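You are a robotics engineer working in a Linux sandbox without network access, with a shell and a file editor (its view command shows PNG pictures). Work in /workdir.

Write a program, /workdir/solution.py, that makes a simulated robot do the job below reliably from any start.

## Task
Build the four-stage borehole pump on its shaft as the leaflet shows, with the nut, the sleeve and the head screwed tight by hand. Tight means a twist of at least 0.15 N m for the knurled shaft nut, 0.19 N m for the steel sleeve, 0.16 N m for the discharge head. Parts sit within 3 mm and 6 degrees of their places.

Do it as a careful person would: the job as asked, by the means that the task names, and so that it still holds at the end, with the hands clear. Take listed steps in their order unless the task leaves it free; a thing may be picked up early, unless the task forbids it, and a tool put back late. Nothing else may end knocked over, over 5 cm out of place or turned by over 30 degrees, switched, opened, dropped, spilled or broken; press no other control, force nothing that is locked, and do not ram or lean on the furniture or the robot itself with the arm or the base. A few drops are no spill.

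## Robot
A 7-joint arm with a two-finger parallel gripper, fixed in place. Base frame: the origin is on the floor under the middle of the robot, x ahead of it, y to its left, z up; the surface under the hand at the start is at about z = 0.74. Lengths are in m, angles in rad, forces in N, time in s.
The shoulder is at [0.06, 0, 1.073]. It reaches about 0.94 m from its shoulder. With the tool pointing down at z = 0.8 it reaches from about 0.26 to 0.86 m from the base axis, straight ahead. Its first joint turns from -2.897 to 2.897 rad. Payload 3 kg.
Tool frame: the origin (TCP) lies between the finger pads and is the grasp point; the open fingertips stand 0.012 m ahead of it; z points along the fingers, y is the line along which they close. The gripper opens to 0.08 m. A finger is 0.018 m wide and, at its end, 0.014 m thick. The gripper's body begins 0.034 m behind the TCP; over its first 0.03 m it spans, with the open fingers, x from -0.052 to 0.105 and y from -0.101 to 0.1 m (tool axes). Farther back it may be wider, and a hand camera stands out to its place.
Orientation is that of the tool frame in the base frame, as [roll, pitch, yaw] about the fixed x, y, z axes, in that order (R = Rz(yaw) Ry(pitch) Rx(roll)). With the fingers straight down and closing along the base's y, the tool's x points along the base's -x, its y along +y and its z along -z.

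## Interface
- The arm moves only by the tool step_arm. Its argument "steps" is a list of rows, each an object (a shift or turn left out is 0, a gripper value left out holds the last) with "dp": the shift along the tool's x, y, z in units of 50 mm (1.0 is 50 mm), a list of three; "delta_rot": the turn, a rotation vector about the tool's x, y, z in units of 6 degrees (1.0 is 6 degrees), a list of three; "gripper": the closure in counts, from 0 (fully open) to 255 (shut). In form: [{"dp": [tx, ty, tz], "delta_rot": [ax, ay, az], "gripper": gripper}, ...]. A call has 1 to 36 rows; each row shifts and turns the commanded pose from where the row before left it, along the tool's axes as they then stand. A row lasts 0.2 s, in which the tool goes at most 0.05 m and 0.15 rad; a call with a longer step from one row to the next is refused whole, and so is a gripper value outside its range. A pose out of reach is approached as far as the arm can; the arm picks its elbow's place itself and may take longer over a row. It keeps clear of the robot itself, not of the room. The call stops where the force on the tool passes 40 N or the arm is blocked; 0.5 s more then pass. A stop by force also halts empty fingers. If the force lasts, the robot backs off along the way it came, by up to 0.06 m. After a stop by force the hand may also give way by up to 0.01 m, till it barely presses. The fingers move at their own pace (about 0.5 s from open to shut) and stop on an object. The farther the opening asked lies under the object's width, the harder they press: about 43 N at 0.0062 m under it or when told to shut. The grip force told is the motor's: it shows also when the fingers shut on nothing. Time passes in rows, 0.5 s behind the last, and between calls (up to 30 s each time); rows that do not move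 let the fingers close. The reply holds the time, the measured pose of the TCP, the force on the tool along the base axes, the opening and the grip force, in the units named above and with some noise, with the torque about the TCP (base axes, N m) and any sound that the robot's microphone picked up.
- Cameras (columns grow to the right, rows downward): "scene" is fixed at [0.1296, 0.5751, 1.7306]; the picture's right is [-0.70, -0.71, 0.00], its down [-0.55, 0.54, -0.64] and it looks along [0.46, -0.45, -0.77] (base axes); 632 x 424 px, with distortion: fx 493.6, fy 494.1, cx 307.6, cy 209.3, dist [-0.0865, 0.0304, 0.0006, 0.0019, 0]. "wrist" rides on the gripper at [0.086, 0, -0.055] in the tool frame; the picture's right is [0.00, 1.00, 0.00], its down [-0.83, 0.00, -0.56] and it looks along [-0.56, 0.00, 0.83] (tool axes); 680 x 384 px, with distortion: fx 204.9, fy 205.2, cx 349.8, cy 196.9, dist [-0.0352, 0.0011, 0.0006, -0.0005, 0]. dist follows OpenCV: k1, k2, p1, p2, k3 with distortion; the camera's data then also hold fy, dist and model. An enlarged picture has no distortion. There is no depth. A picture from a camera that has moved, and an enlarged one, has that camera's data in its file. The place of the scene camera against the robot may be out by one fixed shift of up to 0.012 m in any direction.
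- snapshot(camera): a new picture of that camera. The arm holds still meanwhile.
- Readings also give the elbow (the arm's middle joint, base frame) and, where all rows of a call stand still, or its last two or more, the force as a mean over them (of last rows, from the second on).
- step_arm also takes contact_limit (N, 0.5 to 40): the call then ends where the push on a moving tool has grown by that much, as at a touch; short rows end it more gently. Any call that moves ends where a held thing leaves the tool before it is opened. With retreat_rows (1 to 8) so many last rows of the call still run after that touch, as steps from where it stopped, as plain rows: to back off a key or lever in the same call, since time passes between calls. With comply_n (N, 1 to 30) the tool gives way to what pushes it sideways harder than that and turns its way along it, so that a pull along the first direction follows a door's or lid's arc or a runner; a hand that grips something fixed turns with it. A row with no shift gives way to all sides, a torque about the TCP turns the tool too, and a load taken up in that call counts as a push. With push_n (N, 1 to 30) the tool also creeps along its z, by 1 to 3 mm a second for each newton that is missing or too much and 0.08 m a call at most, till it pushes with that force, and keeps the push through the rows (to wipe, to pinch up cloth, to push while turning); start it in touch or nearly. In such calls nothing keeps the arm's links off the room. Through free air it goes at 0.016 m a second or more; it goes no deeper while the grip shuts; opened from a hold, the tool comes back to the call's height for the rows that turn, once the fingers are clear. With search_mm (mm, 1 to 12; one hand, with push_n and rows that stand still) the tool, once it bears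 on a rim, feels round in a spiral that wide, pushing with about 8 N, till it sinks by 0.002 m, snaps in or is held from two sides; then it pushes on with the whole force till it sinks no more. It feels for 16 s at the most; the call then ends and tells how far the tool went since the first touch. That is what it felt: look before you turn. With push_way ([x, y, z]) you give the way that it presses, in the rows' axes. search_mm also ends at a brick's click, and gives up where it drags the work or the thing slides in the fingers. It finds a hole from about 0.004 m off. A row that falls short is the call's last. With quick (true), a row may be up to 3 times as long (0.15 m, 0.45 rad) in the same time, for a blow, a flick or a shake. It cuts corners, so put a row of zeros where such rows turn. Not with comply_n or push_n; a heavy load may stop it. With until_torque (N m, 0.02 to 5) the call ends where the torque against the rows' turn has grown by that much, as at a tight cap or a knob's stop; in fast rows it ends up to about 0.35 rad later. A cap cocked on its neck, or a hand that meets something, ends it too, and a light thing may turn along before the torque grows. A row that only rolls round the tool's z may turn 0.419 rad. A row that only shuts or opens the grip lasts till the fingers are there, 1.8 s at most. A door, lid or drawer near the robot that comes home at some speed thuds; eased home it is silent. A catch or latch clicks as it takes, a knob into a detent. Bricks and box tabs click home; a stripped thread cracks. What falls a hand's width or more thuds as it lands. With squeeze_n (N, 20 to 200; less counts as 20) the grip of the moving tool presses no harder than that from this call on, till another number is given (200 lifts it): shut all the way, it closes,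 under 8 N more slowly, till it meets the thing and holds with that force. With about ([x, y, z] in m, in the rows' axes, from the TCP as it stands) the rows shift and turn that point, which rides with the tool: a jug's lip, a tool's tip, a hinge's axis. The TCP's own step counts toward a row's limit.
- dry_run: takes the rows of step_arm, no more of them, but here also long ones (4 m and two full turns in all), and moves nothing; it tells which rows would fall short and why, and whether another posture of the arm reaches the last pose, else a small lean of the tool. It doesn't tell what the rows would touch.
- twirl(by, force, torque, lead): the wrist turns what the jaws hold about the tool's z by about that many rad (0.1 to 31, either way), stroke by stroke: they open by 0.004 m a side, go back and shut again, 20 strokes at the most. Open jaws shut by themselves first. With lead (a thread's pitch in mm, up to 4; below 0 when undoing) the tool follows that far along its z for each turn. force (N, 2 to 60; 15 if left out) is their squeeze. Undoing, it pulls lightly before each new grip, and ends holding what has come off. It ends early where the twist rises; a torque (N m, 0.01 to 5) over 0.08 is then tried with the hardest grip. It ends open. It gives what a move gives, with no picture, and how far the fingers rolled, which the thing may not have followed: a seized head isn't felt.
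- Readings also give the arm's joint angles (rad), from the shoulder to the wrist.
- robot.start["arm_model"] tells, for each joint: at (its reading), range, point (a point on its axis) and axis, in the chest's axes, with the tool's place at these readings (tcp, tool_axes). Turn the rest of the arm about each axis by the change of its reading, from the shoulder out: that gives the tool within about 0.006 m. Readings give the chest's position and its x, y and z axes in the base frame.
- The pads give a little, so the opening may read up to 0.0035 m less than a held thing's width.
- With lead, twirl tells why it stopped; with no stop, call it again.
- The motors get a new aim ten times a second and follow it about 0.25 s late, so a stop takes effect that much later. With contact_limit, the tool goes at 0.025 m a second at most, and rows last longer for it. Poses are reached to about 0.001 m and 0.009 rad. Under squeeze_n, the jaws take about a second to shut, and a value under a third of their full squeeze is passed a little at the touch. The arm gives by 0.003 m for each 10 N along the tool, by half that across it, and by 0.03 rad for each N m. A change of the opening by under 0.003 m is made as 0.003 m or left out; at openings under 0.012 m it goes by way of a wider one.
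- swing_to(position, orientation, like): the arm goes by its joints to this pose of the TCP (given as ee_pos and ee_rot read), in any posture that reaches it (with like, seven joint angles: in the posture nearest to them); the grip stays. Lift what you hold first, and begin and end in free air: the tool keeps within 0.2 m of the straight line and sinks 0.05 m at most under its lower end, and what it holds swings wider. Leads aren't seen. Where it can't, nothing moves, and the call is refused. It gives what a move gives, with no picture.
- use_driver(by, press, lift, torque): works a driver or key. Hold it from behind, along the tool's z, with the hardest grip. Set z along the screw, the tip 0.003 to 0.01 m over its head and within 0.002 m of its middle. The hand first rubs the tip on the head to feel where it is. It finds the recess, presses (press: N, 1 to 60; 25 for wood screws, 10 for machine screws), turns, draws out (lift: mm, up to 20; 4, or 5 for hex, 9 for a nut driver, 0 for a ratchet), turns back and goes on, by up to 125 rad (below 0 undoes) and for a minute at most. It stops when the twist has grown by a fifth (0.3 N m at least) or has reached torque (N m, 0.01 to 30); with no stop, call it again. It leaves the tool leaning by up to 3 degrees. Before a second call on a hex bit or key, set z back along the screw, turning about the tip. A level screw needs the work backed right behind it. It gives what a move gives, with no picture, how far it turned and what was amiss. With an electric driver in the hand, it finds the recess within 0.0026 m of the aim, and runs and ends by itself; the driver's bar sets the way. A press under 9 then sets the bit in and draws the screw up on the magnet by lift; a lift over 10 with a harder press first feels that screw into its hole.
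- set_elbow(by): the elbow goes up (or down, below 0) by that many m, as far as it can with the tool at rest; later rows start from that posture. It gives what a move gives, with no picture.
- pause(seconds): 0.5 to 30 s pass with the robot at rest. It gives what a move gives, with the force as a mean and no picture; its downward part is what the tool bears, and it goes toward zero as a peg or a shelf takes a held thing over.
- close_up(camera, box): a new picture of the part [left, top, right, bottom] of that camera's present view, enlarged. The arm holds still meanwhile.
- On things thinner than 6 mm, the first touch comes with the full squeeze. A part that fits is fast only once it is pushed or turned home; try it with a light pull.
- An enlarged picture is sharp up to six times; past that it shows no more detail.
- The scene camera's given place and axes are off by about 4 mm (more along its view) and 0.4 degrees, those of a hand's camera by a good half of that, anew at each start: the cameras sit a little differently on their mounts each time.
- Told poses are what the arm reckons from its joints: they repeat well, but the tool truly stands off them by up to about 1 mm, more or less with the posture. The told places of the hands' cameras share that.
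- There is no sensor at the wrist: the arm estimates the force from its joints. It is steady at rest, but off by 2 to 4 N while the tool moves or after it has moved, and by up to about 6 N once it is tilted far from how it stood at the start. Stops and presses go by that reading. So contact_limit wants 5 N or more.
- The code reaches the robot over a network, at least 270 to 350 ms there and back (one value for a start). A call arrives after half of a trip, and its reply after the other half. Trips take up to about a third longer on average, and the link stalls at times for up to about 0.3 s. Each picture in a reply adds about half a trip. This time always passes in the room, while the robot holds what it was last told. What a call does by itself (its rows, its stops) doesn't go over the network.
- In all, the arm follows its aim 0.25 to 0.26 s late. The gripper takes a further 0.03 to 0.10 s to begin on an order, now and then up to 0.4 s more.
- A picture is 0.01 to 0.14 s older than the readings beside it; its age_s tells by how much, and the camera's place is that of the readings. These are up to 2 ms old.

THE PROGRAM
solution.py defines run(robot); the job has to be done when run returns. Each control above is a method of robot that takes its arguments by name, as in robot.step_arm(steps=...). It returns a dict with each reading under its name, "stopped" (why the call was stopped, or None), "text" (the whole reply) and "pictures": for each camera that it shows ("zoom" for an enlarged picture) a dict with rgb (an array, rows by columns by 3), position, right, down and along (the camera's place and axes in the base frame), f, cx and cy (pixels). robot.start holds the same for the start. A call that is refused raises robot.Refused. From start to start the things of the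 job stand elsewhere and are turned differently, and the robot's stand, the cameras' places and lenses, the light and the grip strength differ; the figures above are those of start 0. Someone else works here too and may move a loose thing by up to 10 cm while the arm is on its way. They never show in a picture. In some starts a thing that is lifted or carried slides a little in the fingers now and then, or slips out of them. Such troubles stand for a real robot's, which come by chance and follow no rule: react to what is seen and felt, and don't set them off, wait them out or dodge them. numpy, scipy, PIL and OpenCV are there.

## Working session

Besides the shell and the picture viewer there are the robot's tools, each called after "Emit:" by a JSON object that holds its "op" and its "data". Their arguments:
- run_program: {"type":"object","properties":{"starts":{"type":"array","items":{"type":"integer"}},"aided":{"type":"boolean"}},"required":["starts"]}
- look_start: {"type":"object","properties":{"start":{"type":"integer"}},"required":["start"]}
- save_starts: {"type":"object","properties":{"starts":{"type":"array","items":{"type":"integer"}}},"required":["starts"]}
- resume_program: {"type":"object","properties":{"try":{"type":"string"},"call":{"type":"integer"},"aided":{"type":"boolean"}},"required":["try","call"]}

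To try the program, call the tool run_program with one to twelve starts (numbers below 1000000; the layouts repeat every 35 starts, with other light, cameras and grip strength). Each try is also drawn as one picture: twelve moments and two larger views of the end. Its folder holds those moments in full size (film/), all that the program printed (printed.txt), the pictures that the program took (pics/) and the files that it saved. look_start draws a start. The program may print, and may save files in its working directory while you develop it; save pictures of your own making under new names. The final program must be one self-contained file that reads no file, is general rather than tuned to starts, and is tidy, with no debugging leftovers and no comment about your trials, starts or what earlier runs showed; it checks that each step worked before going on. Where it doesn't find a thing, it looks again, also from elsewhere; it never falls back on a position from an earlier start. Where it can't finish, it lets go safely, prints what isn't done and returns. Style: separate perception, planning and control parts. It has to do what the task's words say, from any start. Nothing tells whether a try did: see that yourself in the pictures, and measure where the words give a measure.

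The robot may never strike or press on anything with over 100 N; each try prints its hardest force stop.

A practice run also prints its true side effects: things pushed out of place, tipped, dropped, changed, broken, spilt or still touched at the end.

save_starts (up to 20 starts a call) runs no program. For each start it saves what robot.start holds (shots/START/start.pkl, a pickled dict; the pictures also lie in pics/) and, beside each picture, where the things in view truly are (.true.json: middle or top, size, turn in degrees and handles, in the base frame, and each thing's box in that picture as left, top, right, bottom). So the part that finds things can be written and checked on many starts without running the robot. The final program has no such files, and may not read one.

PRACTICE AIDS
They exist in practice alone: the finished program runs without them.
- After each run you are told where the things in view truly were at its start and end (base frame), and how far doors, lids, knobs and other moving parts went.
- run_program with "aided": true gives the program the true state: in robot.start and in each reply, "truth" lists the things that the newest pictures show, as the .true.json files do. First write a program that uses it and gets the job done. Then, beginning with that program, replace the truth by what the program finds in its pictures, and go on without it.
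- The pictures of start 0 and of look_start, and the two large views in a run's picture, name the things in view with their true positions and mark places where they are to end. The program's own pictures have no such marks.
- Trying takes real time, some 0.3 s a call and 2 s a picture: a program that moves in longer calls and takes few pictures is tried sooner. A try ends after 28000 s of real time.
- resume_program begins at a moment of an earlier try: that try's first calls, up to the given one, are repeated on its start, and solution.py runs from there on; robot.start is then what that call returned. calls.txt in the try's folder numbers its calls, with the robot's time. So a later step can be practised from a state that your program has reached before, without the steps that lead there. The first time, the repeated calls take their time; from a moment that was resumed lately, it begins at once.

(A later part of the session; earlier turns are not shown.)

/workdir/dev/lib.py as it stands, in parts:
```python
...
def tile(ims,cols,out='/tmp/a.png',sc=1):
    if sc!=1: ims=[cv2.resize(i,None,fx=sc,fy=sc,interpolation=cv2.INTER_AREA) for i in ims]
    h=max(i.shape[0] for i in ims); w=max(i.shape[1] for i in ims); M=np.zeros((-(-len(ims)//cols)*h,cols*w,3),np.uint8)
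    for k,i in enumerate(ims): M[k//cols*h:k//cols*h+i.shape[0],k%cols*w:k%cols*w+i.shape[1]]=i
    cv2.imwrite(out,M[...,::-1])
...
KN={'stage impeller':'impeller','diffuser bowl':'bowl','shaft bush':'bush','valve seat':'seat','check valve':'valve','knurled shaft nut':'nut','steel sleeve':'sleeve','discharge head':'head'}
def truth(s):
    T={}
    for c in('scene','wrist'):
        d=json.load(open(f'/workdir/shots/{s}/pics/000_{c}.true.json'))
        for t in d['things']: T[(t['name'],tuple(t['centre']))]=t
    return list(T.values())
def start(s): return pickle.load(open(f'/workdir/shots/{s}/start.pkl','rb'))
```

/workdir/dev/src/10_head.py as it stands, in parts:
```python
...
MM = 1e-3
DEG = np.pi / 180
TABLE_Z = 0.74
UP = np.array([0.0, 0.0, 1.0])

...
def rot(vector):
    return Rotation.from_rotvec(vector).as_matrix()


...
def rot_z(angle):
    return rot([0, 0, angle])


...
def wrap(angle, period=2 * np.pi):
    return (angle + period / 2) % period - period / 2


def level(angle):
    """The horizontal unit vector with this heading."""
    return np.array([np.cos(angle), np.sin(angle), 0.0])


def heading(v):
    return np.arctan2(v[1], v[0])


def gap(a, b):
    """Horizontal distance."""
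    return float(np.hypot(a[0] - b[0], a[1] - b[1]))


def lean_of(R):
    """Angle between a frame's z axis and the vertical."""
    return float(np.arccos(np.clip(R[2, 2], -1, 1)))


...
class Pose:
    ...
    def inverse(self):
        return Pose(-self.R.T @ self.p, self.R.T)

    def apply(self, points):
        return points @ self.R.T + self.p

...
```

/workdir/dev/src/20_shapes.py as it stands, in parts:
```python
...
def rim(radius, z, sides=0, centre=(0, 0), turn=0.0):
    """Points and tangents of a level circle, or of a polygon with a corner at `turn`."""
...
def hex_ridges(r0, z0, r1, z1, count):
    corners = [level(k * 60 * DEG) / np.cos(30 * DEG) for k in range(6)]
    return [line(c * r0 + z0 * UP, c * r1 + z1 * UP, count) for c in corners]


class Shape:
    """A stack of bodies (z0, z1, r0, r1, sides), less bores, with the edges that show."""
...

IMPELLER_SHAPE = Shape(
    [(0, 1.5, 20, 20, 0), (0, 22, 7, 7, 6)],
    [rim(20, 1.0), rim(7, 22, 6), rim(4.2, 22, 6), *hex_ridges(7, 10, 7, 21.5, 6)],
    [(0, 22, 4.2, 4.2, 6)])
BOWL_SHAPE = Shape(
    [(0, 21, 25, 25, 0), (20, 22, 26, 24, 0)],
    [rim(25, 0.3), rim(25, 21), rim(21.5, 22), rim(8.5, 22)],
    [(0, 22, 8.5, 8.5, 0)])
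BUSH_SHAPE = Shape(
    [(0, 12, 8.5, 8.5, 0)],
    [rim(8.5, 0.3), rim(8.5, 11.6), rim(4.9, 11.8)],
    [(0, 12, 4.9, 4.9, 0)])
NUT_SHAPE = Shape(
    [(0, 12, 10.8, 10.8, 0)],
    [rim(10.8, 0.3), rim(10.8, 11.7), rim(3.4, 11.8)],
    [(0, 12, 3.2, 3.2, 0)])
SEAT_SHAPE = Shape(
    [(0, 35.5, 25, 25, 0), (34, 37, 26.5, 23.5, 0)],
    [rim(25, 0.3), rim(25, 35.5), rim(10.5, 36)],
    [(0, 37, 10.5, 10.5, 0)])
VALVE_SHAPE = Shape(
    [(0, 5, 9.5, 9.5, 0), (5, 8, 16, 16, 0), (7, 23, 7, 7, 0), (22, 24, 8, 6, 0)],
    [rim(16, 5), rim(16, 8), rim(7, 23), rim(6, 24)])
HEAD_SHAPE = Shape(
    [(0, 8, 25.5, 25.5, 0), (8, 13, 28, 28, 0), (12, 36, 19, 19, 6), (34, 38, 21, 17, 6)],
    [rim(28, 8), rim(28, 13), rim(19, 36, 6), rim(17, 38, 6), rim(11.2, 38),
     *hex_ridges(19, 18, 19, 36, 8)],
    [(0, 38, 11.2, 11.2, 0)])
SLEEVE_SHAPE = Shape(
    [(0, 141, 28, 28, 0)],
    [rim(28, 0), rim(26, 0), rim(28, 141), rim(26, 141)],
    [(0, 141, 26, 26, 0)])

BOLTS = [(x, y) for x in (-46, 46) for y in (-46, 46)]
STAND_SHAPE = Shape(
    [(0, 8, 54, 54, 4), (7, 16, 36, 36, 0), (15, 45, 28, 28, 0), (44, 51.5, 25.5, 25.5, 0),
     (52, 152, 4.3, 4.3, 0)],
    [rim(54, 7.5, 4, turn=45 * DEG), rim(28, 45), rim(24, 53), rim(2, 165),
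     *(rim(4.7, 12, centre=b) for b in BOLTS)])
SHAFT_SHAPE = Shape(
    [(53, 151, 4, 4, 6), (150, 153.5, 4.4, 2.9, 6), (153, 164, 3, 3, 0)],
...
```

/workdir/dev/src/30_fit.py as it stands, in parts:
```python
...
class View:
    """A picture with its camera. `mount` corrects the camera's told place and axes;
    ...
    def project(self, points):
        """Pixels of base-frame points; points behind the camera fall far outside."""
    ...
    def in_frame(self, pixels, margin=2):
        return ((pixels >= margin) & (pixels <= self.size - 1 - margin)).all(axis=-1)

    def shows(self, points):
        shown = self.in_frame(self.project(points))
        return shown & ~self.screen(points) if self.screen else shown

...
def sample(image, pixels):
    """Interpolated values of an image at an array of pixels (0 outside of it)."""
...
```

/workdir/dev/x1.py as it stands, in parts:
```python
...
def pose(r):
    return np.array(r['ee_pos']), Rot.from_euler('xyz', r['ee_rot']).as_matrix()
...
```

```bash
cd /workdir; python3 - <<'EOF'
import re
s=open('dev/src/20_shapes.py').read()
i=s.index('IMPELLER_SHAPE = Shape(')
s=s[:i]+'''IMPELLER_SHAPE = Shape(
    [(0, 1.8, 20, 20, 0), (0, 21.8, 6.9, 6.9, 6)],
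    [rim(20, 1.6), rim(6.9, 21.8, 6), rim(4.15, 21.8, 6), *hex_ridges(6.9, 11, 6.9, 21.5, 6)],
    [(0, 22, 4.15, 4.15, 6)])
BOWL_SHAPE = Shape(
    [(0, 21, 25, 25, 0), (20, 22, 26, 24, 0)],
    [rim(24.9, 0.4), rim(24.9, 21.2), rim(21.3, 22.1), rim(8.4, 22.1), rim(10.8, 22.1)],
    [(0, 22, 8.4, 8.4, 0)])
BUSH_SHAPE = Shape(
    [(0, 11.8, 8.4, 8.4, 0)],
    [rim(8.4, 0.5), rim(8.4, 11.6), rim(4.8, 11.7)],
    [(0, 12, 4.8, 4.8, 0)])
NUT_SHAPE = Shape(
    [(0, 12, 10.7, 10.7, 0)],
    [rim(10.6, 0.6), rim(10.7, 11.9), rim(3.3, 12)],
    [(0, 12, 3.2, 3.2, 0)])
SEAT_SHAPE = Shape(
    [(0, 35.5, 25, 25, 0), (34, 37, 26.5, 23.5, 0)],
    [rim(25, 0.3), rim(24.9, 35.6), rim(10.2, 36.2)],
    [(0, 37, 10.2, 10.2, 0)])
VALVE_SHAPE = Shape(
    [(0, 6, 9.5, 9.5, 0), (5.5, 7.8, 16, 16, 0), (7, 22.6, 7, 7, 0), (22, 24, 7.4, 6, 0)],
    [rim(16, 5.6), rim(15.9, 7.8), rim(6.9, 22.6), rim(6, 24)])
HEAD_SHAPE = Shape(
    [(0, 8, 25.5, 25.5, 0), (7, 13.6, 27.9, 27.9, 0), (13, 19, 28.8, 20, 0),
     (12, 36.6, 18.5, 18.5, 6), (35, 38.4, 19.8, 17, 6)],
    [rim(27.9, 8), rim(27.9, 13.6), rim(18.5, 36.6, 6), rim(16.9, 38.5, 6), rim(11.1, 38.2),
     *hex_ridges(18.5, 20, 18.5, 36.6, 8)],
    [(0, 39, 11.1, 11.1, 0)])
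SLEEVE_SHAPE = Shape(
    [(0, 141, 28, 28, 0)],
    [rim(28, 0), rim(26, 0), rim(28, 141), rim(26, 141)],
    [(0, 141, 26, 26, 0)])

BOLTS = [(x, y) for x in (-46, 46) for y in (-46, 46)]
STAND_SHAPE = Shape(
    [(0, 6.5, 55, 55, 4), (6, 17, 36, 36, 0), (15, 45, 28, 28, 0), (44, 51.5, 25.5, 25.5, 0),
     (52, 152, 4.3, 4.3, 0)],
    [rim(55, 6.5, 4, turn=45 * DEG), rim(28, 45), rim(24, 53), rim(2, 165),
     *(rim(4.6, 10.5, centre=b) for b in BOLTS)])
SHAFT_SHAPE = Shape(
    [(53, 150.7, 4, 4, 6), (150, 153.4, 4.3, 2.95, 6), (153, 164, 3, 3, 0)],
    [rim(4, 150.7, 6), rim(2.95, 153.4, 6), *hex_ridges(4, 150.7, 2.95, 153.4, 4),
     *hex_ridges(4, 115, 4, 150.7, 10)])
SHAFT_TOP = TABLE_Z + 165 * MM


@dataclass(frozen=True)
class Kind:
    """A sort of part. It is gripped `grip_height` over its foot, where it is `width` wide."""
    name: str
    shape: Shape
    colour: str
    grip_height: float
    width: float
    hexagon: bool = False
    squeeze: float = 30


IMPELLER = Kind("stage impeller", IMPELLER_SHAPE, "pale", 24 * MM, 14 * MM, hexagon=True)
BOWL = Kind("diffuser bowl", BOWL_SHAPE, "dark", 22 * MM, 50 * MM)
BUSH = Kind("shaft bush", BUSH_SHAPE, "red", 15 * MM, 17 * MM)
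NUT = Kind("shaft nut", NUT_SHAPE, "brass", 15 * MM, 22 * MM)
SEAT = Kind("valve seat", SEAT_SHAPE, "blue", 36 * MM, 50 * MM)
VALVE = Kind("check valve", VALVE_SHAPE, "yellow", 25 * MM, 14 * MM)
SLEEVE = Kind("steel sleeve", SLEEVE_SHAPE, "steel", 136 * MM, 56 * MM, squeeze=200)
HEAD = Kind("discharge head", HEAD_SHAPE, "brass", 36 * MM, 37 * MM, hexagon=True)


@dataclass(eq=False)
class Thing:
    """A loose part; its pose is that of the middle of its foot."""
    kind: Kind
    pose: Pose

    @property
    def centre(self):
        return self.pose.apply(UP * self.kind.shape.height / 2)

    @property
    def upright(self):
        return lean_of(self.pose.R) < 15 * DEG


def standing_at(point, yaw=0.0):
    return Pose(np.array([point[0], point[1], TABLE_Z]), rot_z(yaw))


def lying_at(shape, point, yaw):
    """A round shape on its side, its middle over `point` and its axis heading `yaw`."""
    centre = np.array([point[0], point[1], TABLE_Z + shape.radius])
    return Pose(centre - level(yaw) * shape.height / 2, rot_z(yaw) @ rot([0, np.pi / 2, 0]))
'''
open('dev/src/20_shapes.py','w').write(s)
EOF
cat > dev/src/40_survey.py <<'EOF'


# ======================================================================================
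# Perception: colour survey of the bench
# ======================================================================================

def tones(rgb):
    """Per pixel, in logarithms: red over green, blue over green, brightness."""
    log = cv2.GaussianBlur(np.log(rgb.astype(np.float32) + 8), (0, 0), 0.7)
    return np.dstack([log[..., 0] - log[..., 1], log[..., 2] - log[..., 1], log.mean(axis=2)])


def colour_masks(tone):
    """Sorts tones, taken relative to the bench top's, into the colours of the job."""
    red, blue, bright = np.moveaxis(tone, -1, 0)
    grey = (red + blue > 0.065) & (np.abs(red - 0.07) < 0.12) & (np.abs(blue - 0.1) < 0.14)
    warm = (blue < -0.2) & (red > 0.08) & (red < 0.6)
    return {"bench": (np.hypot(red, blue) < 0.05) & (bright > -0.7),
            "red": (red > 0.4) & (blue > -0.3),
            "blue": blue - red > 0.6,
            "brass": warm & ((blue > -0.8) | (bright < -0.55)),
            "yellow": warm & (blue < -0.7) & (bright > -0.6),
            "dark": grey & (bright < -0.25) & (blue > red),
            "pale": grey & (bright > -0.35) & (red > blue + 0.02),
            "steel": grey & (bright > -0.6) & (np.abs(red - blue + 0.015) < 0.045)}


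def average_where(values, mask, sigma):
    weight = mask.astype(np.float32)
    total = cv2.GaussianBlur(values * weight[..., None], (0, 0), sigma)
    return total / (cv2.GaussianBlur(weight, (0, 0), sigma)[..., None] + 0.02)


def disc_mean(mask, radius):
    size = int(radius) * 2 + 1
    disc = cv2.getStructuringElement(cv2.MORPH_ELLIPSE, (size, size)).astype(np.float32)
    return cv2.filter2D(mask.astype(np.float32), -1, disc / disc.sum(), borderType=cv2.BORDER_CONSTANT)


class Patch:
    """A square piece of the bench as one view shows it, redrawn as if from straight above."""
    CELL = 2 * MM
    HEIGHT = TABLE_Z + 10 * MM

    def __init__(self, view, centre, half):
        self.view = view
        axis = np.arange(-half, half, self.CELL)
        x, y = np.meshgrid(centre[0] + axis, centre[1] + axis, indexing="ij")
        self.points = np.dstack([x, y, np.full(x.shape, self.HEIGHT)])
        self.seen = view.shows(self.points)
        tone = sample(tones(view.rgb), view.project(self.points))
        tone -= self._bench_tone(tone)
        for _ in range(2):
            bare = colour_masks(tone)["bench"] & self.seen
            tone -= average_where(tone, bare, 20)
        self.masks = {name: mask & self.seen for name, mask in colour_masks(tone).items()}

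    def _bench_tone(self, tone):
        """The commonest tone among the greenest third of the patch."""
        values = tone[self.seen] if self.seen.any() else np.zeros((1, 3), np.float32)
        values = values[::max(1, len(values) // 20000)]
        tint = values[:, :2].max(axis=1)
        common = np.median(values[tint <= np.percentile(tint, 35)], axis=0)
        for _ in range(4):
            alike = np.hypot(*(values - common)[:, :2].T) < 0.04
            common = np.median(values[alike], axis=0) if alike.any() else common
        return common

    def blank(self, corners):
        """Leaves out what the convex body with these corners covers in the view."""
        eye = self.view.pose.p
        depth = np.maximum(eye[2] - corners[:, 2:], 0.02)
        shadow = eye + (corners - eye) * (eye[2] - self.HEIGHT) / depth
        cells = ((shadow - self.points[0, 0]) / self.CELL)[:, 1::-1].astype(np.int32)
        covered = cv2.fillConvexPoly(np.zeros(self.seen.shape, np.uint8), cv2.convexHull(cells), 1) > 0
        self.seen &= ~covered
        for mask in self.masks.values():
            mask &= ~covered

    def raised(self, cell, z):
        """The point at height z that is seen where this cell is."""
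        eye = self.view.pose.p
        point = self.points[0, 0] + np.array([cell[0], cell[1], 0]) * self.CELL
        return eye + (point - eye) * (eye[2] - z) / (eye[2] - self.HEIGHT)

    def spots(self, colour, radius, least):
        """Cells where a round spot of this colour and size lies amid bench top, with scores."""
        mask, radius = self.masks[colour], radius / self.CELL
        inner, outer = 1.35 * radius + 1.5, 1.35 * radius + 5.5

        def ring_mean(values):
            near, far = int(inner) + 0.5, int(outer) + 0.5
            return (disc_mean(values, outer) * far ** 2 - disc_mean(values, inner) * near ** 2) / (
                far ** 2 - near ** 2)

        score = disc_mean(mask, radius) - 0.8 * ring_mean(mask)
        score = cv2.GaussianBlur(score * (ring_mean(self.masks["bench"]) > 0.25), (0, 0), 1)
        top = cv2.dilate(score, np.ones((int(2 * radius) | 1,) * 2, np.uint8))
        return [(cell, float(score[tuple(cell)])) for cell in np.argwhere((score == top) & (score > least))]


def prism(pose, radius, z0, z1, sides=16, turn=0.0):
    ring = [radius * level(turn + 2 * np.pi * k / sides) for k in range(sides)]
    return pose.apply(np.array([p + z * UP for p in ring for z in (z0, z1)]))


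def find_stand(patch):
    """Rough places of a blue plate with a brass middle, the likeliest first."""
    blue, brass = patch.masks["blue"], patch.masks["brass"] | patch.masks["yellow"]
    filled = disc_mean(blue | brass, 28)
    score = np.minimum(disc_mean(blue, 30), 0.5) * np.minimum(disc_mean(brass, 26), 0.15) * filled
    score *= disc_mean(patch.masks["bench"], 70) > 0.35
    if score.max() < 0.015:
        return None
    return patch.raised(np.unravel_index(score.argmax(), score.shape), TABLE_Z + 0.012)


LEAFLET_HALF_WIDTH, LEAFLET_DEPTH, LEAFLET_HEIGHT = 0.205, 0.145, 0.265


def leaflet_points(across, up):
    """Points of the leaflet's leaning face; its frame sits on its foot, x pointing backwards."""
    across, up = (g.ravel() for g in np.meshgrid(across, up))
    return np.c_[up * LEAFLET_DEPTH, across * LEAFLET_HALF_WIDTH, up * LEAFLET_HEIGHT]


def find_leaflet(views, stand):
    """The leaflet's pose, from the large pale sheet near the stand; None if there is none."""
    sheets = []
    for view in views:
        tone = tones(view.rgb)
        around = view.project(prism(stand, 0.11, 0, 0, sides=90))
        tone -= np.median(sample(tone, around[view.in_frame(around)]), axis=0)
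        paper = (colour_masks(tone)["pale"] & (tone[..., 2] > 0.1)).astype(np.float32)
        sheets.append(cv2.GaussianBlur(paper, (0, 0), 1.5))
    edge = np.linspace(-0.9, 0.9, 9)
    inside = np.vstack([leaflet_points([-0.95, -0.5, 0, 0.5, 0.95], np.linspace(0.1, 0.95, 6)),
                        leaflet_points(edge, [0.035])])
    outside = np.vstack([leaflet_points([-1.07, 1.07], np.linspace(0.05, 0.9, 6)),
                         leaflet_points(edge, [0]) - [0.015, 0, 0]])

    def best_of(places, yaws):
        results = []
        for yaw in yaws:
            score = np.zeros(len(places))
            for points, weight in ((inside, 1.0), (outside, -1.0)):
                world = places[:, None] + points @ rot_z(yaw).T
                score += weight * np.mean([sample(s, v.project(world)).mean(axis=1)
                                           for v, s in zip(views, sheets)], axis=0)
            results.append((score.max(), yaw, places[score.argmax()]))
        return max(results, key=lambda r: r[0])

    away = heading(stand.p - SHOULDER)
    score, yaw, place = best_of(stand.p + 0.25 * level(away) + square_grid(0.24, 0.016),
                                away + np.arange(-60, 61, 8) * DEG)
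    score, yaw, place = best_of(place + square_grid(0.03, 0.004), yaw + np.arange(-8, 9, 2) * DEG)
    return Pose(place, rot_z(yaw)) if score > 0.15 else None


def square_grid(half, step):
    axis = np.arange(-round(half / step), round(half / step) + 1) * step
    return np.array([[x, y, 0] for x in axis for y in axis])


def find_sleeve(patch):
    """The sleeve on its side, as a long patch of steel; None if there is none."""
    steel = (disc_mean(patch.masks["steel"], 4) > 0.55).astype(np.uint8)
    steel = cv2.morphologyEx(steel, cv2.MORPH_OPEN, cv2.getStructuringElement(cv2.MORPH_ELLIPSE, (13, 13)))
    found = []
    for outline in cv2.findContours(steel, cv2.RETR_EXTERNAL, cv2.CHAIN_APPROX_NONE)[0]:
        (column, row), sides, angle = cv2.minAreaRect(outline)
        width, length = np.sort(sides) * patch.CELL
        around = cv2.boxPoints(((column, row), (sides[0] + 20, sides[1] + 20), angle))
        around = np.vstack([np.linspace(a, b, 10) for a, b in zip(around, np.roll(around, 1, axis=0))])
        bare = sample(patch.masks["bench"].astype(np.float32), around).mean()
        if 0.035 < width < 0.095 and 0.1 < length < 0.21 and bare > 0.4:
            yaw = np.pi / 2 - angle * DEG - (np.pi / 2 if sides[0] < sides[1] else 0)
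            centre = patch.raised((row, column), TABLE_Z + SLEEVE_SHAPE.radius)
            found.append((bare, Thing(SLEEVE, lying_at(SLEEVE_SHAPE, centre, yaw))))
    return max(found, key=lambda f: f[0])[1] if found else None


def find_things(patch):
    """The loose parts in a patch, by colour and size, each with a score."""
    found = []
    sleeve = find_sleeve(patch)
    if sleeve:
        found.append((1.0, sleeve))
        patch.blank(prism(sleeve.pose, SLEEVE_SHAPE.radius, 0, SLEEVE_SHAPE.height))
    for kind in (SEAT, HEAD, BOWL, IMPELLER, VALVE, NUT, BUSH):
        for cell, score in patch.spots(kind.colour, kind.shape.radius, 0.36):
            place = patch.raised(cell, TABLE_Z + 0.45 * kind.shape.height)
            found.append((score, Thing(kind, standing_at(place))))
    return found


def distinct(found):
    """Of findings that lie on each other, keeps the best."""
    kept = []
    for _, thing in sorted(found, key=lambda f: -f[0]):
        if not any(gap(thing.centre, k.centre) < 0.8 * (thing.kind.shape.radius + k.kind.shape.radius)
                   for k in kept):
            kept.append(thing)
    return kept
EOF
sed -i 's/^UP = np.array(\[0.0, 0.0, 1.0\])/UP = np.array([0.0, 0.0, 1.0])\nSHOULDER = np.array([0.06, 0.0, 1.073])/' dev/src/10_head.py
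cat > dev/src/35_hand.py <<'EOF'


WRIST_CAMERA = np.array([0.086, 0.0, -0.055])


def hand_screen(tool, opening):
    """A test for which points the hand's body and fingers hide from the wrist camera."""
    def hidden(points):
        ray = tool.inverse().apply(points) - WRIST_CAMERA
        covered = -ray[..., 0] > 2.6 * ray[..., 2]
        for face in (0.011, 0.0, -0.011):
            share = (face - WRIST_CAMERA[0]) / np.minimum(ray[..., 0], -1e-6)
            out = np.abs(ray[..., 1]) * share - opening / 2
            ahead = WRIST_CAMERA[2] + ray[..., 2] * share
            covered |= (share < 1) & (ahead < 0.013) & (out > -0.001) & (
                out < 0.017 + np.clip(-ahead * 0.7, 0, 0.015))
        return covered
    return hidden
EOF
cat > /tmp/t6.py <<'EOF'
exec(open('/workdir/dev/lib.py').read())
import time
KK=dict(impeller=IMPELLER,bowl=BOWL,bush=BUSH,seat=SEAT,valve=VALVE,nut=NUT,sleeve=SLEEVE,head=HEAD)
COL=dict(bench=(40,70,40),red=(255,0,0),blue=(0,0,255),brass=(180,120,0),yellow=(255,255,0),dark=(120,0,120),pale=(255,255,255),steel=(0,200,200))
def show(p):
    im=np.zeros(p.seen.shape+(3,),np.uint8); im[p.seen]=60
    for k,c in COL.items(): im[p.masks[k]]=c
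    return im
ims=[]
for s in range(20):
    T=truth(s); st=start(s); t0=time.time()
    sc=View(st['pictures']['scene'])
    tool=Pose(np.array(st['ee_pos']),Rotation.from_euler('xyz',st['ee_rot']).as_matrix())
    w=View(st['pictures']['wrist'],screen=hand_screen(tool,.08))
    c=sc.pose.p+sc.pose.R[:,2]*(TABLE_Z-sc.pose.p[2])/sc.pose.R[2,2]
    S=find_stand(Patch(sc,c,.45)); S2=find_stand(Patch(w,S,.3))
    stand=standing_at(S2 if S2 is not None else S)
    L=find_leaflet([sc,w],stand)
    print(s,'stand',S[:2],None if S2 is None else (S2-S)[:2],'r %.2f'%gap(S,SHOULDER),'leaf',L.inverse().apply(stand.p)[:2].round(3),round(heading(L.R[:,0])/DEG),'t %.1f'%(time.time()-t0),end=' ')
    print('near leaf %.3f'%min(-L.inverse().apply(np.array(t['centre']))[0] for t in T if abs(L.inverse().apply(np.array(t['centre']))[1])<.22),'near pump %.3f'%min(gap(t['centre'],stand.p) for t in T),'far %.3f'%max(gap(t['centre'],stand.p) for t in T))
    for v in (w,sc):
        p=Patch(v,stand.p,.55)
        p.blank(prism(stand,.075,0,.01)); p.blank(prism(stand,.032,0,.055)); p.blank(L.apply(np.vstack([leaflet_points([-1.03,1.03],[-.02,1.02]),[[.2,.21,0],[.2,-.21,0]]])))
        F=find_things(p); D=distinct(F); scs={id(t):s_ for s_,t in F}
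        out=[];used=set()
        for t in T:
            m=[d for d in D if gap(d.centre,t['centre'])<.025]
            used|={id(d) for d in m}
            if not m:
                if v.shows(np.array(t['centre'])): out.append('MISS '+KN[t['name']])
            elif m[0].kind is not KK[KN[t['name']]]: out.append('WRONG %s as %s'%(KN[t['name']],m[0].kind.name))
            elif m[0].kind is SLEEVE: out.append('sl %.0f %.0f'%(gap(m[0].centre,t['centre'])/MM,wrap(heading(m[0].pose.R[:,2])-t['yaw']*DEG,np.pi)/DEG))
        out+=['FALSE %s %s %.2f'%(d.kind.name,d.centre[:2].round(2),scs[id(d)]) for d in D if id(d) not in used and gap(d.centre,SHOULDER)<.95]
        print('     ',out)
        if s in (1,6,7,11,14,17): ims.append(show(p))
tile(ims,4,sc=.85)
EOF
python3 /tmp/t6.py
```

```text
0 stand [0.6514 0.1143] [-0.0053 -0.0216] r 0.60 leaf [-0.25  -0.021] 5 t 0.3 near leaf 0.102 near pump 0.115 far 0.405
      ['sl 2 -1', 'FALSE diffuser bowl [ 0.27 -0.21] 0.72', 'FALSE stage impeller [0.28 0.38] 0.67', 'FALSE stage impeller [ 0.28 -0.09] 0.57', 'FALSE stage impeller [ 0.27 -0.42] 0.57', 'FALSE shaft nut [ 0.77 -0.03] 0.52', 'FALSE stage impeller [ 0.28 -0.01] 0.45', 'FALSE stage impeller [0.28 0.05] 0.44', 'FALSE stage impeller [0.28 0.23] 0.44', 'FALSE stage impeller [0.28 0.08] 0.44', 'FALSE stage impeller [0.28 0.11] 0.44', 'FALSE stage impeller [0.28 0.15] 0.44', 'FALSE stage impeller [0.28 0.18] 0.44', 'FALSE stage impeller [0.28 0.28] 0.44', 'FALSE stage impeller [0.28 0.31] 0.44']
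      ['sl 7 -1', 'FALSE stage impeller [0.27 0.29] 0.67', 'FALSE shaft nut [ 0.76 -0.06] 0.62', 'FALSE stage impeller [0.27 0.01] 0.58', 'FALSE stage impeller [0.27 0.05] 0.49', 'FALSE stage impeller [0.27 0.16] 0.48', 'FALSE stage impeller [0.27 0.21] 0.45']
1 stand [0.4514 0.4687] [ 0.0018 -0.0081] r 0.61 leaf [-0.231 -0.065] 44 t 0.3 near leaf 0.049 near pump 0.099 far 0.380
      ['MISS sleeve', 'WRONG head as shaft nut', 'FALSE steel sleeve [0.8  0.33] 1.00', 'FALSE stage impeller [-0.08  0.47] 0.66', 'FALSE stage impeller [-0.08  0.86] 0.66', 'FALSE stage impeller [0.24 0.14] 0.66', 'FALSE stage impeller [0.   0.38] 0.61', 'FALSE stage impeller [0.09 0.3 ] 0.57', 'FALSE shaft nut [0.65 0.48] 0.56', 'FALSE stage impeller [0.18 0.21] 0.48', 'FALSE stage impeller [-0.04  0.42] 0.45', 'FALSE shaft nut [0.63 0.48] 0.41', 'FALSE shaft nut [0.63 0.5 ] 0.40', 'FALSE stage impeller [-0.06  0.93] 0.38']
      ['sl 20 1', 'FALSE stage impeller [0.32 0.07] 0.67', 'FALSE stage impeller [-0.08  0.88] 0.66', 'FALSE stage impeller [0.14 0.25] 0.61', 'FALSE stage impeller [-0.08  0.47] 0.60', 'FALSE stage impeller [0.19 0.2 ] 0.60', 'FALSE shaft nut [0.6  0.53] 0.56', 'FALSE stage impeller [0.11 0.28] 0.49', 'FALSE stage impeller [0.02 0.37] 0.47', 'FALSE stage impeller [0.25 0.13] 0.43', 'FALSE stage impeller [0.28 0.11] 0.42']
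2 stand [ 0.6    -0.0256] [ 0.0005 -0.0293] r 0.54 leaf [-0.235 -0.074] 4 t 0.3 near leaf 0.043 near pump 0.126 far 0.352
      ['sl 16 -0', 'FALSE stage impeller [ 0.23 -0.13] 0.68', 'FALSE stage impeller [0.23 0.32] 0.67', 'FALSE stage impeller [ 0.23 -0.41] 0.54', 'FALSE diffuser bowl [ 0.22 -0.21] 0.49', 'FALSE stage impeller [ 0.23 -0.35] 0.46', 'FALSE stage impeller [0.23 0.18] 0.45', 'FALSE stage impeller [0.23 0.02] 0.45', 'FALSE stage impeller [0.23 0.12] 0.45', 'FALSE stage impeller [0.23 0.27] 0.45', 'FALSE stage impeller [ 0.23 -0.08] 0.45', 'FALSE stage impeller [ 0.23 -0.03] 0.44', 'FALSE shaft nut [ 0.8  -0.11] 0.42']
      ['MISS impeller', 'sl 5 -16', 'FALSE diffuser bowl [0.22 0.17] 0.70', 'FALSE stage impeller [ 0.23 -0.11] 0.67', 'FALSE diffuser bowl [0.22 0.26] 0.65', 'FALSE stage impeller [ 0.64 -0.15] 0.65', 'FALSE stage impeller [0.23 0.12] 0.62', 'FALSE stage impeller [0.86 0.27] 0.53', 'FALSE stage impeller [ 0.23 -0.02] 0.46', 'FALSE stage impeller [0.23 0.02] 0.45']
3 stand [ 0.5899 -0.095 ] [ 0.0106 -0.007 ] r 0.54 leaf [-0.211 -0.167] -9 t 0.3 near leaf 0.072 near pump 0.113 far 0.420
      ['MISS sleeve', 'FALSE steel sleeve [ 0.45 -0.38] 1.00', 'FALSE stage impeller [0.24 0.42] 0.56', 'FALSE shaft nut [ 0.72 -0.35] 0.52', 'FALSE shaft nut [ 0.7  -0.36] 0.51']
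      ['sl 21 -1', 'FALSE stage impeller [ 0.2  -0.43] 0.68', 'FALSE stage impeller [0.2  0.06] 0.61', 'FALSE shaft nut [ 0.7  -0.29] 0.60', 'FALSE shaft nut [0.57 0.13] 0.57', 'FALSE stage impeller [ 0.2  -0.22] 0.46', 'FALSE stage impeller [ 0.2  -0.05] 0.45', 'FALSE stage impeller [ 0.2  -0.01] 0.45', 'FALSE stage impeller [ 0.2  -0.18] 0.45', 'FALSE stage impeller [ 0.2 -0.1] 0.44']
4 stand [0.501 0.427] [-0.0111 -0.0022] r 0.61 leaf [-0.264 -0.065] 45 t 0.3 near leaf 0.093 near pump 0.123 far 0.360
      ['MISS sleeve', 'FALSE diffuser bowl [0.76 0.33] 0.76', 'FALSE shaft nut [0.66 0.49] 0.61', 'FALSE stage impeller [0.23 0.16] 0.51', 'FALSE stage impeller [0.28 0.12] 0.48']
      ['MISS sleeve', 'FALSE stage impeller [0.05 0.33] 0.66', 'FALSE shaft nut [0.69 0.48] 0.65', 'FALSE stage impeller [0.13 0.25] 0.61', 'FALSE stage impeller [0.19 0.19] 0.61', 'FALSE shaft nut [0.58 0.44] 0.57', 'FALSE diffuser bowl [0.78 0.33] 0.49', 'FALSE shaft nut [0.58 0.41] 0.48', 'FALSE shaft nut [0.58 0.62] 0.47']
5 stand [0.6005 0.3143] [-0.0058  0.0065] r 0.63 leaf [-0.26   0.078] 47 t 0.3 near leaf 0.039 near pump 0.108 far 0.362
      ['WRONG valve as shaft nut', 'FALSE stage impeller [0.11 0.83] 0.65', 'FALSE stage impeller [0.19 0.2 ] 0.59', 'FALSE diffuser bowl [0.1  0.29] 0.58', 'FALSE stage impeller [0.38 0.01] 0.58', 'FALSE stage impeller [0.08 0.74] 0.54', 'FALSE stage impeller [0.29 0.1 ] 0.52', 'FALSE stage impeller [0.25 0.14] 0.51', 'FALSE shaft nut [0.73 0.37] 0.44', 'FALSE diffuser bowl [0.15 0.23] 0.41', 'FALSE shaft nut [0.74 0.39] 0.41']
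      ['sl 7 -0', 'FALSE stage impeller [ 0.59 -0.21] 0.66', 'FALSE stage impeller [0.15 0.24] 0.65', 'FALSE stage impeller [0.19 0.85] 0.64', 'FALSE stage impeller [0.21 0.18] 0.62', 'FALSE stage impeller [ 0.46 -0.09] 0.55', 'FALSE stage impeller [0.06 0.72] 0.55', 'FALSE shaft nut [0.68 0.42] 0.54', 'FALSE stage impeller [0.1  0.29] 0.54', 'FALSE stage impeller [ 0.4  -0.02] 0.46', 'FALSE stage impeller [0.08 0.77] 0.46', 'FALSE stage impeller [0.13 0.82] 0.45', 'FALSE stage impeller [0.3  0.09] 0.44', 'FALSE stage impeller [0.36 0.02] 0.44', 'FALSE stage impeller [0.27 0.12] 0.43', 'FALSE stage impeller [ 0.53 -0.15] 0.43', 'FALSE stage impeller [0.33 0.05] 0.43']
6 stand [ 0.3395 -0.5011] [0.0137 0.0096] r 0.57 leaf [-0.214  0.017] -43 t 0.3 near leaf 0.068 near pump 0.142 far 0.386
      ['FALSE diffuser bowl [ 0.24 -0.07] 0.75', 'FALSE stage impeller [0.75 0.04] 0.68', 'FALSE stage impeller [0.36 0.04] 0.66', 'FALSE stage impeller [ 0.81 -0.02] 0.62', 'FALSE stage impeller [ 0.28 -0.04] 0.61', 'FALSE shaft nut [ 0.43 -0.67] 0.55']
      ['sl 10 2', 'FALSE stage impeller [0.73 0.04] 0.75', 'FALSE stage impeller [ 0.8  -0.03] 0.75', 'FALSE shaft nut [ 0.45 -0.64] 0.63', 'FALSE stage impeller [-0.1  -0.41] 0.58', 'FALSE stage impeller [0.34 0.04] 0.56', 'FALSE stage impeller [ 0.1  -0.22] 0.53', 'FALSE stage impeller [-0.05 -0.36] 0.45', 'FALSE stage impeller [ 0.06 -0.25] 0.43', 'FALSE stage impeller [-0.01 -0.32] 0.43', 'FALSE stage impeller [ 0.15 -0.18] 0.43']
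7 stand [ 0.6049 -0.1029] [-0.0012  0.007 ] r 0.55 leaf [-0.265 -0.055] -10 t 0.3 near leaf 0.086 near pump 0.126 far 0.384
      ['MISS sleeve', 'FALSE diffuser bowl [ 0.77 -0.39] 0.70', 'FALSE stage impeller [0.24 0.43] 0.52', 'FALSE shaft nut [ 0.82 -0.18] 0.50', 'FALSE shaft nut [ 0.82 -0.16] 0.42', 'FALSE stage impeller [0.24 0.33] 0.37']
      ['sl 12 1', 'FALSE stage impeller [ 0.23 -0.31] 0.72', 'FALSE shaft nut [ 0.82 -0.12] 0.62', 'FALSE stage impeller [0.23 0.43] 0.61', 'FALSE shaft nut [0.73 0.16] 0.56', 'FALSE stage impeller [ 0.23 -0.08] 0.46', 'FALSE stage impeller [0.23 0.24] 0.45', 'FALSE stage impeller [0.23 0.15] 0.45', 'FALSE stage impeller [0.23 0.12] 0.45', 'FALSE stage impeller [ 0.23 -0.04] 0.45', 'FALSE stage impeller [0.23 0.35] 0.45', 'FALSE stage impeller [0.23 0.04] 0.45', 'FALSE stage impeller [ 0.23 -0.14] 0.45', 'FALSE stage impeller [ 0.23 -0.18] 0.45', 'FALSE stage impeller [0.23 0.31] 0.44', 'FALSE stage impeller [ 0.23 -0.23] 0.44']
8 stand [ 0.6035 -0.0018] [-0.0032  0.0064] r 0.54 leaf [-0.261  0.072] 0 t 0.3 near leaf 0.063 near pump 0.096 far 0.360
      ['sl 10 -2', 'FALSE shaft nut [ 0.82 -0.1 ] 0.54']
      ['sl 15 -2', 'FALSE stage impeller [ 0.23 -0.16] 0.65', 'FALSE shaft nut [ 0.8  -0.05] 0.62', 'FALSE stage impeller [0.23 0.53] 0.59', 'FALSE diffuser bowl [ 0.22 -0.28] 0.59', 'FALSE diffuser bowl [ 0.22 -0.23] 0.47', 'FALSE stage impeller [0.23 0.43] 0.46', 'FALSE stage impeller [0.23 0.13] 0.45', 'FALSE stage impeller [0.23 0.05] 0.45', 'FALSE stage impeller [0.23 0.  ] 0.44', 'FALSE stage impeller [0.23 0.26] 0.44', 'FALSE stage impeller [0.23 0.49] 0.44', 'FALSE stage impeller [ 0.23 -0.07] 0.44', 'FALSE stage impeller [0.23 0.09] 0.44', 'FALSE stage impeller [0.23 0.18] 0.44', 'FALSE stage impeller [0.23 0.37] 0.44']
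9 stand [0.6015 0.3339] [-0.0034 -0.0132] r 0.64 leaf [-0.225 -0.092] 43 t 0.3 near leaf 0.036 near pump 0.104 far 0.415
      ['MISS sleeve', 'FALSE stage impeller [0.26 0.14] 0.73', 'FALSE diffuser bowl [0.65 0.06] 0.70', 'FALSE stage impeller [ 0.52 -0.12] 0.59', 'FALSE diffuser bowl [ 0.88 -0.16] 0.56', 'FALSE shaft nut [0.64 0.55] 0.55', 'FALSE shaft nut [0.76 0.39] 0.53', 'FALSE stage impeller [0.36 0.04] 0.44', 'FALSE stage impeller [ 0.42 -0.03] 0.44', 'FALSE diffuser bowl [ 0.83 -0.16] 0.40']
      ['MISS sleeve', 'FALSE steel sleeve [0.73 0.06] 1.00', 'FALSE stage impeller [0.2  0.21] 0.66', 'FALSE shaft nut [0.79 0.37] 0.63', 'FALSE stage impeller [ 0.49 -0.09] 0.63', 'FALSE diffuser bowl [ 0.83 -0.2 ] 0.61', 'FALSE diffuser bowl [ 0.83 -0.15] 0.53', 'FALSE stage impeller [0.35 0.06] 0.44', 'FALSE stage impeller [ 0.46 -0.06] 0.44', 'FALSE stage impeller [0.31 0.1 ] 0.43', 'FALSE stage impeller [0.37 0.03] 0.43', 'FALSE stage impeller [0.24 0.16] 0.43', 'FALSE stage impeller [0.26 0.14] 0.43', 'FALSE diffuser bowl [0.65 0.07] 0.37']
10 stand [0.4598 0.4688] [-0.0046 -0.0091] r 0.62 leaf [-0.227 -0.184] 39 t 0.3 near leaf 0.072 near pump 0.096 far 0.361
      ['MISS sleeve', 'FALSE steel sleeve [0.83 0.38] 1.00', 'FALSE stage impeller [ 0.42 -0.03] 0.61', 'FALSE shaft nut [0.64 0.56] 0.59', 'FALSE stage impeller [0.34 0.05] 0.58', 'FALSE diffuser bowl [0.27 0.12] 0.44', 'FALSE diffuser bowl [0.74 0.39] 0.42', 'FALSE shaft nut [0.61 0.57] 0.38']
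      ['MISS sleeve', 'FALSE diffuser bowl [0.76 0.37] 0.80', 'FALSE diffuser bowl [-0.   0.4] 0.66', 'FALSE diffuser bowl [-0.07  0.47] 0.66', 'FALSE stage impeller [0.1 0.3] 0.65', 'FALSE shaft nut [0.66 0.51] 0.63', 'FALSE stage impeller [0.19 0.22] 0.62', 'FALSE stage impeller [0.21 0.19] 0.61', 'FALSE stage impeller [0.04 0.36] 0.50']
11 stand [0.5261 0.4506] [-0.0023  0.0081] r 0.65 leaf [-0.208 -0.038] 55 t 0.3 near leaf 0.046 near pump 0.123 far 0.339
      ['FALSE stage impeller [-0.01  0.86] 0.67', 'FALSE stage impeller [-0.01  0.47] 0.67', 'FALSE stage impeller [0.05 0.41] 0.62', 'FALSE stage impeller [0.29 0.16] 0.61', 'FALSE stage impeller [0.03 0.9 ] 0.58', 'FALSE stage impeller [0.01 0.93] 0.57', 'FALSE stage impeller [0.11 0.36] 0.48', 'FALSE stage impeller [0.16 0.3 ] 0.48', 'FALSE shaft nut [0.7  0.41] 0.46', 'FALSE stage impeller [0.22 0.23] 0.44']
      ['MISS sleeve', 'FALSE stage impeller [ 0.45 -0.02] 0.66', 'FALSE stage impeller [-0.01  0.44] 0.60', 'FALSE shaft nut [0.64 0.45] 0.60', 'FALSE shaft nut [0.4  0.76] 0.59', 'FALSE stage impeller [0.05 0.9 ] 0.53', 'FALSE stage impeller [0.3  0.14] 0.51', 'FALSE stage impeller [0.27 0.18] 0.46', 'FALSE stage impeller [0.35 0.09] 0.44', 'FALSE stage impeller [0.39 0.05] 0.44', 'FALSE stage impeller [-0.01  0.83] 0.40']
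12 stand [0.5605 0.3532] [0.0052 0.0008] r 0.61 leaf [-0.25 -0.03] 47 t 0.3 near leaf 0.042 near pump 0.135 far 0.339
      ['sl 20 0', 'FALSE stage impeller [0.34 0.05] 0.71', 'FALSE stage impeller [ 0.47 -0.08] 0.67', 'FALSE stage impeller [ 0.55 -0.16] 0.61', 'FALSE shaft nut [0.73 0.36] 0.60', 'FALSE stage impeller [0.3  0.11] 0.56', 'FALSE stage impeller [ 0.51 -0.12] 0.43']
      ['MISS sleeve', 'FALSE steel sleeve [0.73 0.08] 1.00', 'FALSE shaft nut [0.74 0.33] 0.65', 'FALSE stage impeller [0.19 0.19] 0.64', 'FALSE stage impeller [ 0.45 -0.06] 0.60', 'FALSE stage impeller [0.29 0.1 ] 0.55', 'FALSE stage impeller [0.32 0.06] 0.46']
13 stand [ 0.6049 -0.1568] [-0.0051  0.0109] r 0.57 leaf [-0.242 -0.095] 5 t 0.3 near leaf 0.062 near pump 0.089 far 0.408
      ['sl 14 -2', 'FALSE stage impeller [0.24 0.38] 0.74', 'FALSE stage impeller [0.24 0.34] 0.62', 'FALSE stage impeller [0.24 0.16] 0.58', 'FALSE stage impeller [0.24 0.27] 0.57', 'FALSE shaft nut [ 0.74 -0.44] 0.53', 'FALSE stage impeller [0.24 0.21] 0.49', 'FALSE stage impeller [ 0.23 -0.27] 0.42', 'FALSE diffuser bowl [0.24 0.1 ] 0.42', 'FALSE diffuser bowl [0.24 0.  ] 0.42']
      ['WRONG valve as shaft nut', 'sl 11 -1', 'FALSE stage impeller [ 0.23 -0.29] 0.66', 'FALSE stage impeller [0.23 0.38] 0.61', 'FALSE shaft nut [ 0.74 -0.37] 0.59', 'FALSE diffuser bowl [ 0.22 -0.34] 0.48', 'FALSE stage impeller [0.23 0.04] 0.46', 'FALSE stage impeller [0.23 0.1 ] 0.46', 'FALSE stage impeller [ 0.23 -0.04] 0.45', 'FALSE stage impeller [ 0.23 -0.12] 0.45', 'FALSE stage impeller [0.23 0.29] 0.45', 'FALSE stage impeller [0.23 0.23] 0.45', 'FALSE stage impeller [ 0.23 -0.18] 0.45', 'FALSE stage impeller [0.23 0.34] 0.45', 'FALSE stage impeller [0.23 0.15] 0.44', 'FALSE diffuser bowl [ 0.22 -0.42] 0.42', 'FALSE diffuser bowl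 [ 0.22 -0.47] 0.42']
14 stand [0.5728 0.3319] [-0.0056  0.0239] r 0.61 leaf [-0.264  0.05 ] 55 t 0.3 near leaf 0.061 near pump 0.135 far 0.376
      ['MISS sleeve', 'FALSE steel sleeve [0.69 0.16] 1.00', 'FALSE stage impeller [0.11 0.83] 0.82', 'FALSE diffuser bowl [0.13 0.26] 0.75', 'FALSE stage impeller [0.23 0.17] 0.61', 'FALSE stage impeller [0.31 0.09] 0.49', 'FALSE shaft nut [0.8  0.47] 0.48', 'FALSE diffuser bowl [0.19 0.2 ] 0.46', 'FALSE stage impeller [0.26 0.13] 0.45']
      ['MISS impeller', 'MISS impeller', 'MISS impeller', 'MISS impeller', 'sl 3 3', 'FALSE stage impeller [0.43 0.48] 0.95', 'FALSE stage impeller [0.4  0.34] 0.93', 'FALSE stage impeller [0.59 0.56] 0.92', 'FALSE stage impeller [0.46 0.6 ] 0.90', 'FALSE shaft nut [0.75 0.48] 0.59', 'FALSE stage impeller [ 0.41 -0.03] 0.50', 'FALSE stage impeller [0.03 0.35] 0.49', 'FALSE stage impeller [0.05 0.71] 0.46', 'FALSE stage impeller [0.31 0.07] 0.41', 'FALSE stage impeller [ 0.44 -0.06] 0.38']
15 stand [ 0.5901 -0.1128] [0.0104 0.0181] r 0.54 leaf [-0.257  0.086] 4 t 0.3 near leaf 0.023 near pump 0.109 far 0.361
      ['sl 14 -0', 'FALSE stage impeller [0.23 0.43] 0.80', 'FALSE stage impeller [0.23 0.3 ] 0.76', 'FALSE stage impeller [0.23 0.05] 0.73', 'FALSE stage impeller [ 0.23 -0.09] 0.73', 'FALSE stage impeller [0.23 0.39] 0.69', 'FALSE diffuser bowl [0.23 0.16] 0.64', 'FALSE diffuser bowl [0.23 0.23] 0.61', 'FALSE shaft nut [ 0.8  -0.28] 0.49', 'FALSE shaft nut [ 0.78 -0.28] 0.49', 'FALSE shaft nut [ 0.55 -0.2 ] 0.45']
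      ['MISS impeller', 'sl 6 -0', 'FALSE stage impeller [0.7  0.21] 0.83', 'FALSE stage impeller [ 0.22 -0.34] 0.65', 'FALSE stage impeller [0.22 0.43] 0.61', 'FALSE shaft nut [ 0.78 -0.2 ] 0.59', 'FALSE stage impeller [ 0.22 -0.26] 0.46', 'FALSE stage impeller [0.22 0.34] 0.46', 'FALSE stage impeller [0.22 0.24] 0.46', 'FALSE stage impeller [0.22 0.09] 0.45', 'FALSE stage impeller [ 0.22 -0.19] 0.45', 'FALSE stage impeller [ 0.22 -0.14] 0.45', 'FALSE stage impeller [ 0.22 -0.08] 0.45', 'FALSE stage impeller [ 0.22 -0.04] 0.45', 'FALSE stage impeller [0.22 0.16] 0.45', 'FALSE stage impeller [0.22 0.3 ] 0.45', 'FALSE stage impeller [0.22 0.03] 0.44', 'FALSE stage impeller [ 0.23 -0.44] 0.40', 'FALSE stage impeller [ 0.23 -0.41] 0.38']
16 stand [ 0.6024 -0.1551] [-0.0074  0.0033] r 0.56 leaf [-0.253 -0.122] -12 t 0.3 near leaf 0.090 near pump 0.121 far 0.379
      ['sl 6 -0', 'FALSE stage impeller [0.22 0.22] 0.78', 'FALSE stage impeller [0.22 0.11] 0.65', 'FALSE shaft nut [ 0.81 -0.13] 0.56', 'FALSE stage impeller [ 0.23 -0.09] 0.51', 'FALSE stage impeller [ 0.23 -0.48] 0.39']
      ['sl 22 0', 'FALSE diffuser bowl [0.22 0.15] 0.71', 'FALSE diffuser bowl [0.22 0.05] 0.67', 'FALSE stage impeller [ 0.22 -0.31] 0.65', 'FALSE shaft nut [ 0.78 -0.18] 0.61', 'FALSE stage impeller [0.23 0.  ] 0.56', 'FALSE stage impeller [ 0.22 -0.16] 0.50', 'FALSE stage impeller [ 0.23 -0.05] 0.42', 'FALSE stage impeller [ 0.22 -0.27] 0.38']
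17 stand [0.5389 0.3841] [-0.0094  0.0078] r 0.61 leaf [-0.27  -0.092] 42 t 0.3 near leaf 0.104 near pump 0.096 far 0.331
      ['sl 19 2', 'FALSE diffuser bowl [0.19 0.19] 0.68', 'FALSE stage impeller [0.23 0.16] 0.62', 'FALSE stage impeller [0.38 0.02] 0.56', 'FALSE shaft nut [0.73 0.48] 0.51', 'FALSE stage impeller [0.3  0.09] 0.44', 'FALSE stage impeller [0.33 0.07] 0.44', 'FALSE stage impeller [0.27 0.13] 0.43']
      ['sl 13 -1', 'FALSE stage impeller [0.13 0.26] 0.75', 'FALSE stage impeller [-0.    0.78] 0.68', 'FALSE stage impeller [0.2  0.19] 0.62', 'FALSE diffuser bowl [0.31 0.81] 0.60', 'FALSE stage impeller [ 0.44 -0.05] 0.60', 'FALSE shaft nut [0.7 0.5] 0.57', 'FALSE diffuser bowl [0.08 0.81] 0.54', 'FALSE stage impeller [0.38 0.01] 0.48', 'FALSE stage impeller [0.03 0.81] 0.48', 'FALSE stage impeller [0.27 0.11] 0.44', 'FALSE stage impeller [0.31 0.07] 0.43', 'FALSE stage impeller [0.02 0.85] 0.42']
18 stand [0.6057 0.2583] [-0.0073 -0.0076] r 0.60 leaf [-0.254  0.021] 7 t 0.3 near leaf 0.078 near pump 0.107 far 0.271
      ['sl 18 4', 'FALSE stage impeller [0.23 0.77] 0.82', 'FALSE stage impeller [0.23 0.7 ] 0.67', 'FALSE stage impeller [0.23 0.32] 0.64', 'FALSE stage impeller [0.23 0.52] 0.61', 'FALSE stage impeller [0.23 0.35] 0.57', 'FALSE stage impeller [0.23 0.43] 0.55', 'FALSE diffuser bowl [0.23 0.16] 0.53', 'FALSE diffuser bowl [0.23 0.25] 0.49', 'FALSE shaft nut [0.83 0.16] 0.46', 'FALSE shaft nut [0.82 0.14] 0.43']
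      ['sl 20 -0', 'FALSE stage impeller [0.23 0.78] 0.61', 'FALSE shaft nut [0.8  0.21] 0.60', 'FALSE stage impeller [0.23 0.02] 0.60', 'FALSE stage impeller [0.23 0.23] 0.47', 'FALSE stage impeller [0.23 0.14] 0.45', 'FALSE stage impeller [0.23 0.52] 0.45', 'FALSE stage impeller [0.23 0.42] 0.45', 'FALSE stage impeller [0.23 0.48] 0.45', 'FALSE stage impeller [0.23 0.56] 0.44', 'FALSE stage impeller [0.23 0.73] 0.44', 'FALSE stage impeller [0.23 0.67] 0.44', 'FALSE stage impeller [0.23 0.61] 0.44', 'FALSE stage impeller [0.23 0.33] 0.44', 'FALSE stage impeller [0.23 0.37] 0.44', 'FALSE stage impeller [0.23 0.27] 0.44']
19 stand [ 0.5976 -0.042 ] [ 0.0009 -0.013 ] r 0.54 leaf [-0.261  0.05 ] 6 t 0.3 near leaf 0.061 near pump 0.100 far 0.332
      ['sl 15 -0', 'FALSE shaft nut [ 0.82 -0.02] 0.46']
      ['sl 1 1', 'FALSE shaft nut [ 0.82 -0.07] 0.64', 'FALSE stage impeller [ 0.22 -0.31] 0.52', 'FALSE stage impeller [ 0.22 -0.13] 0.51', 'FALSE stage impeller [ 0.22 -0.17] 0.41']
```

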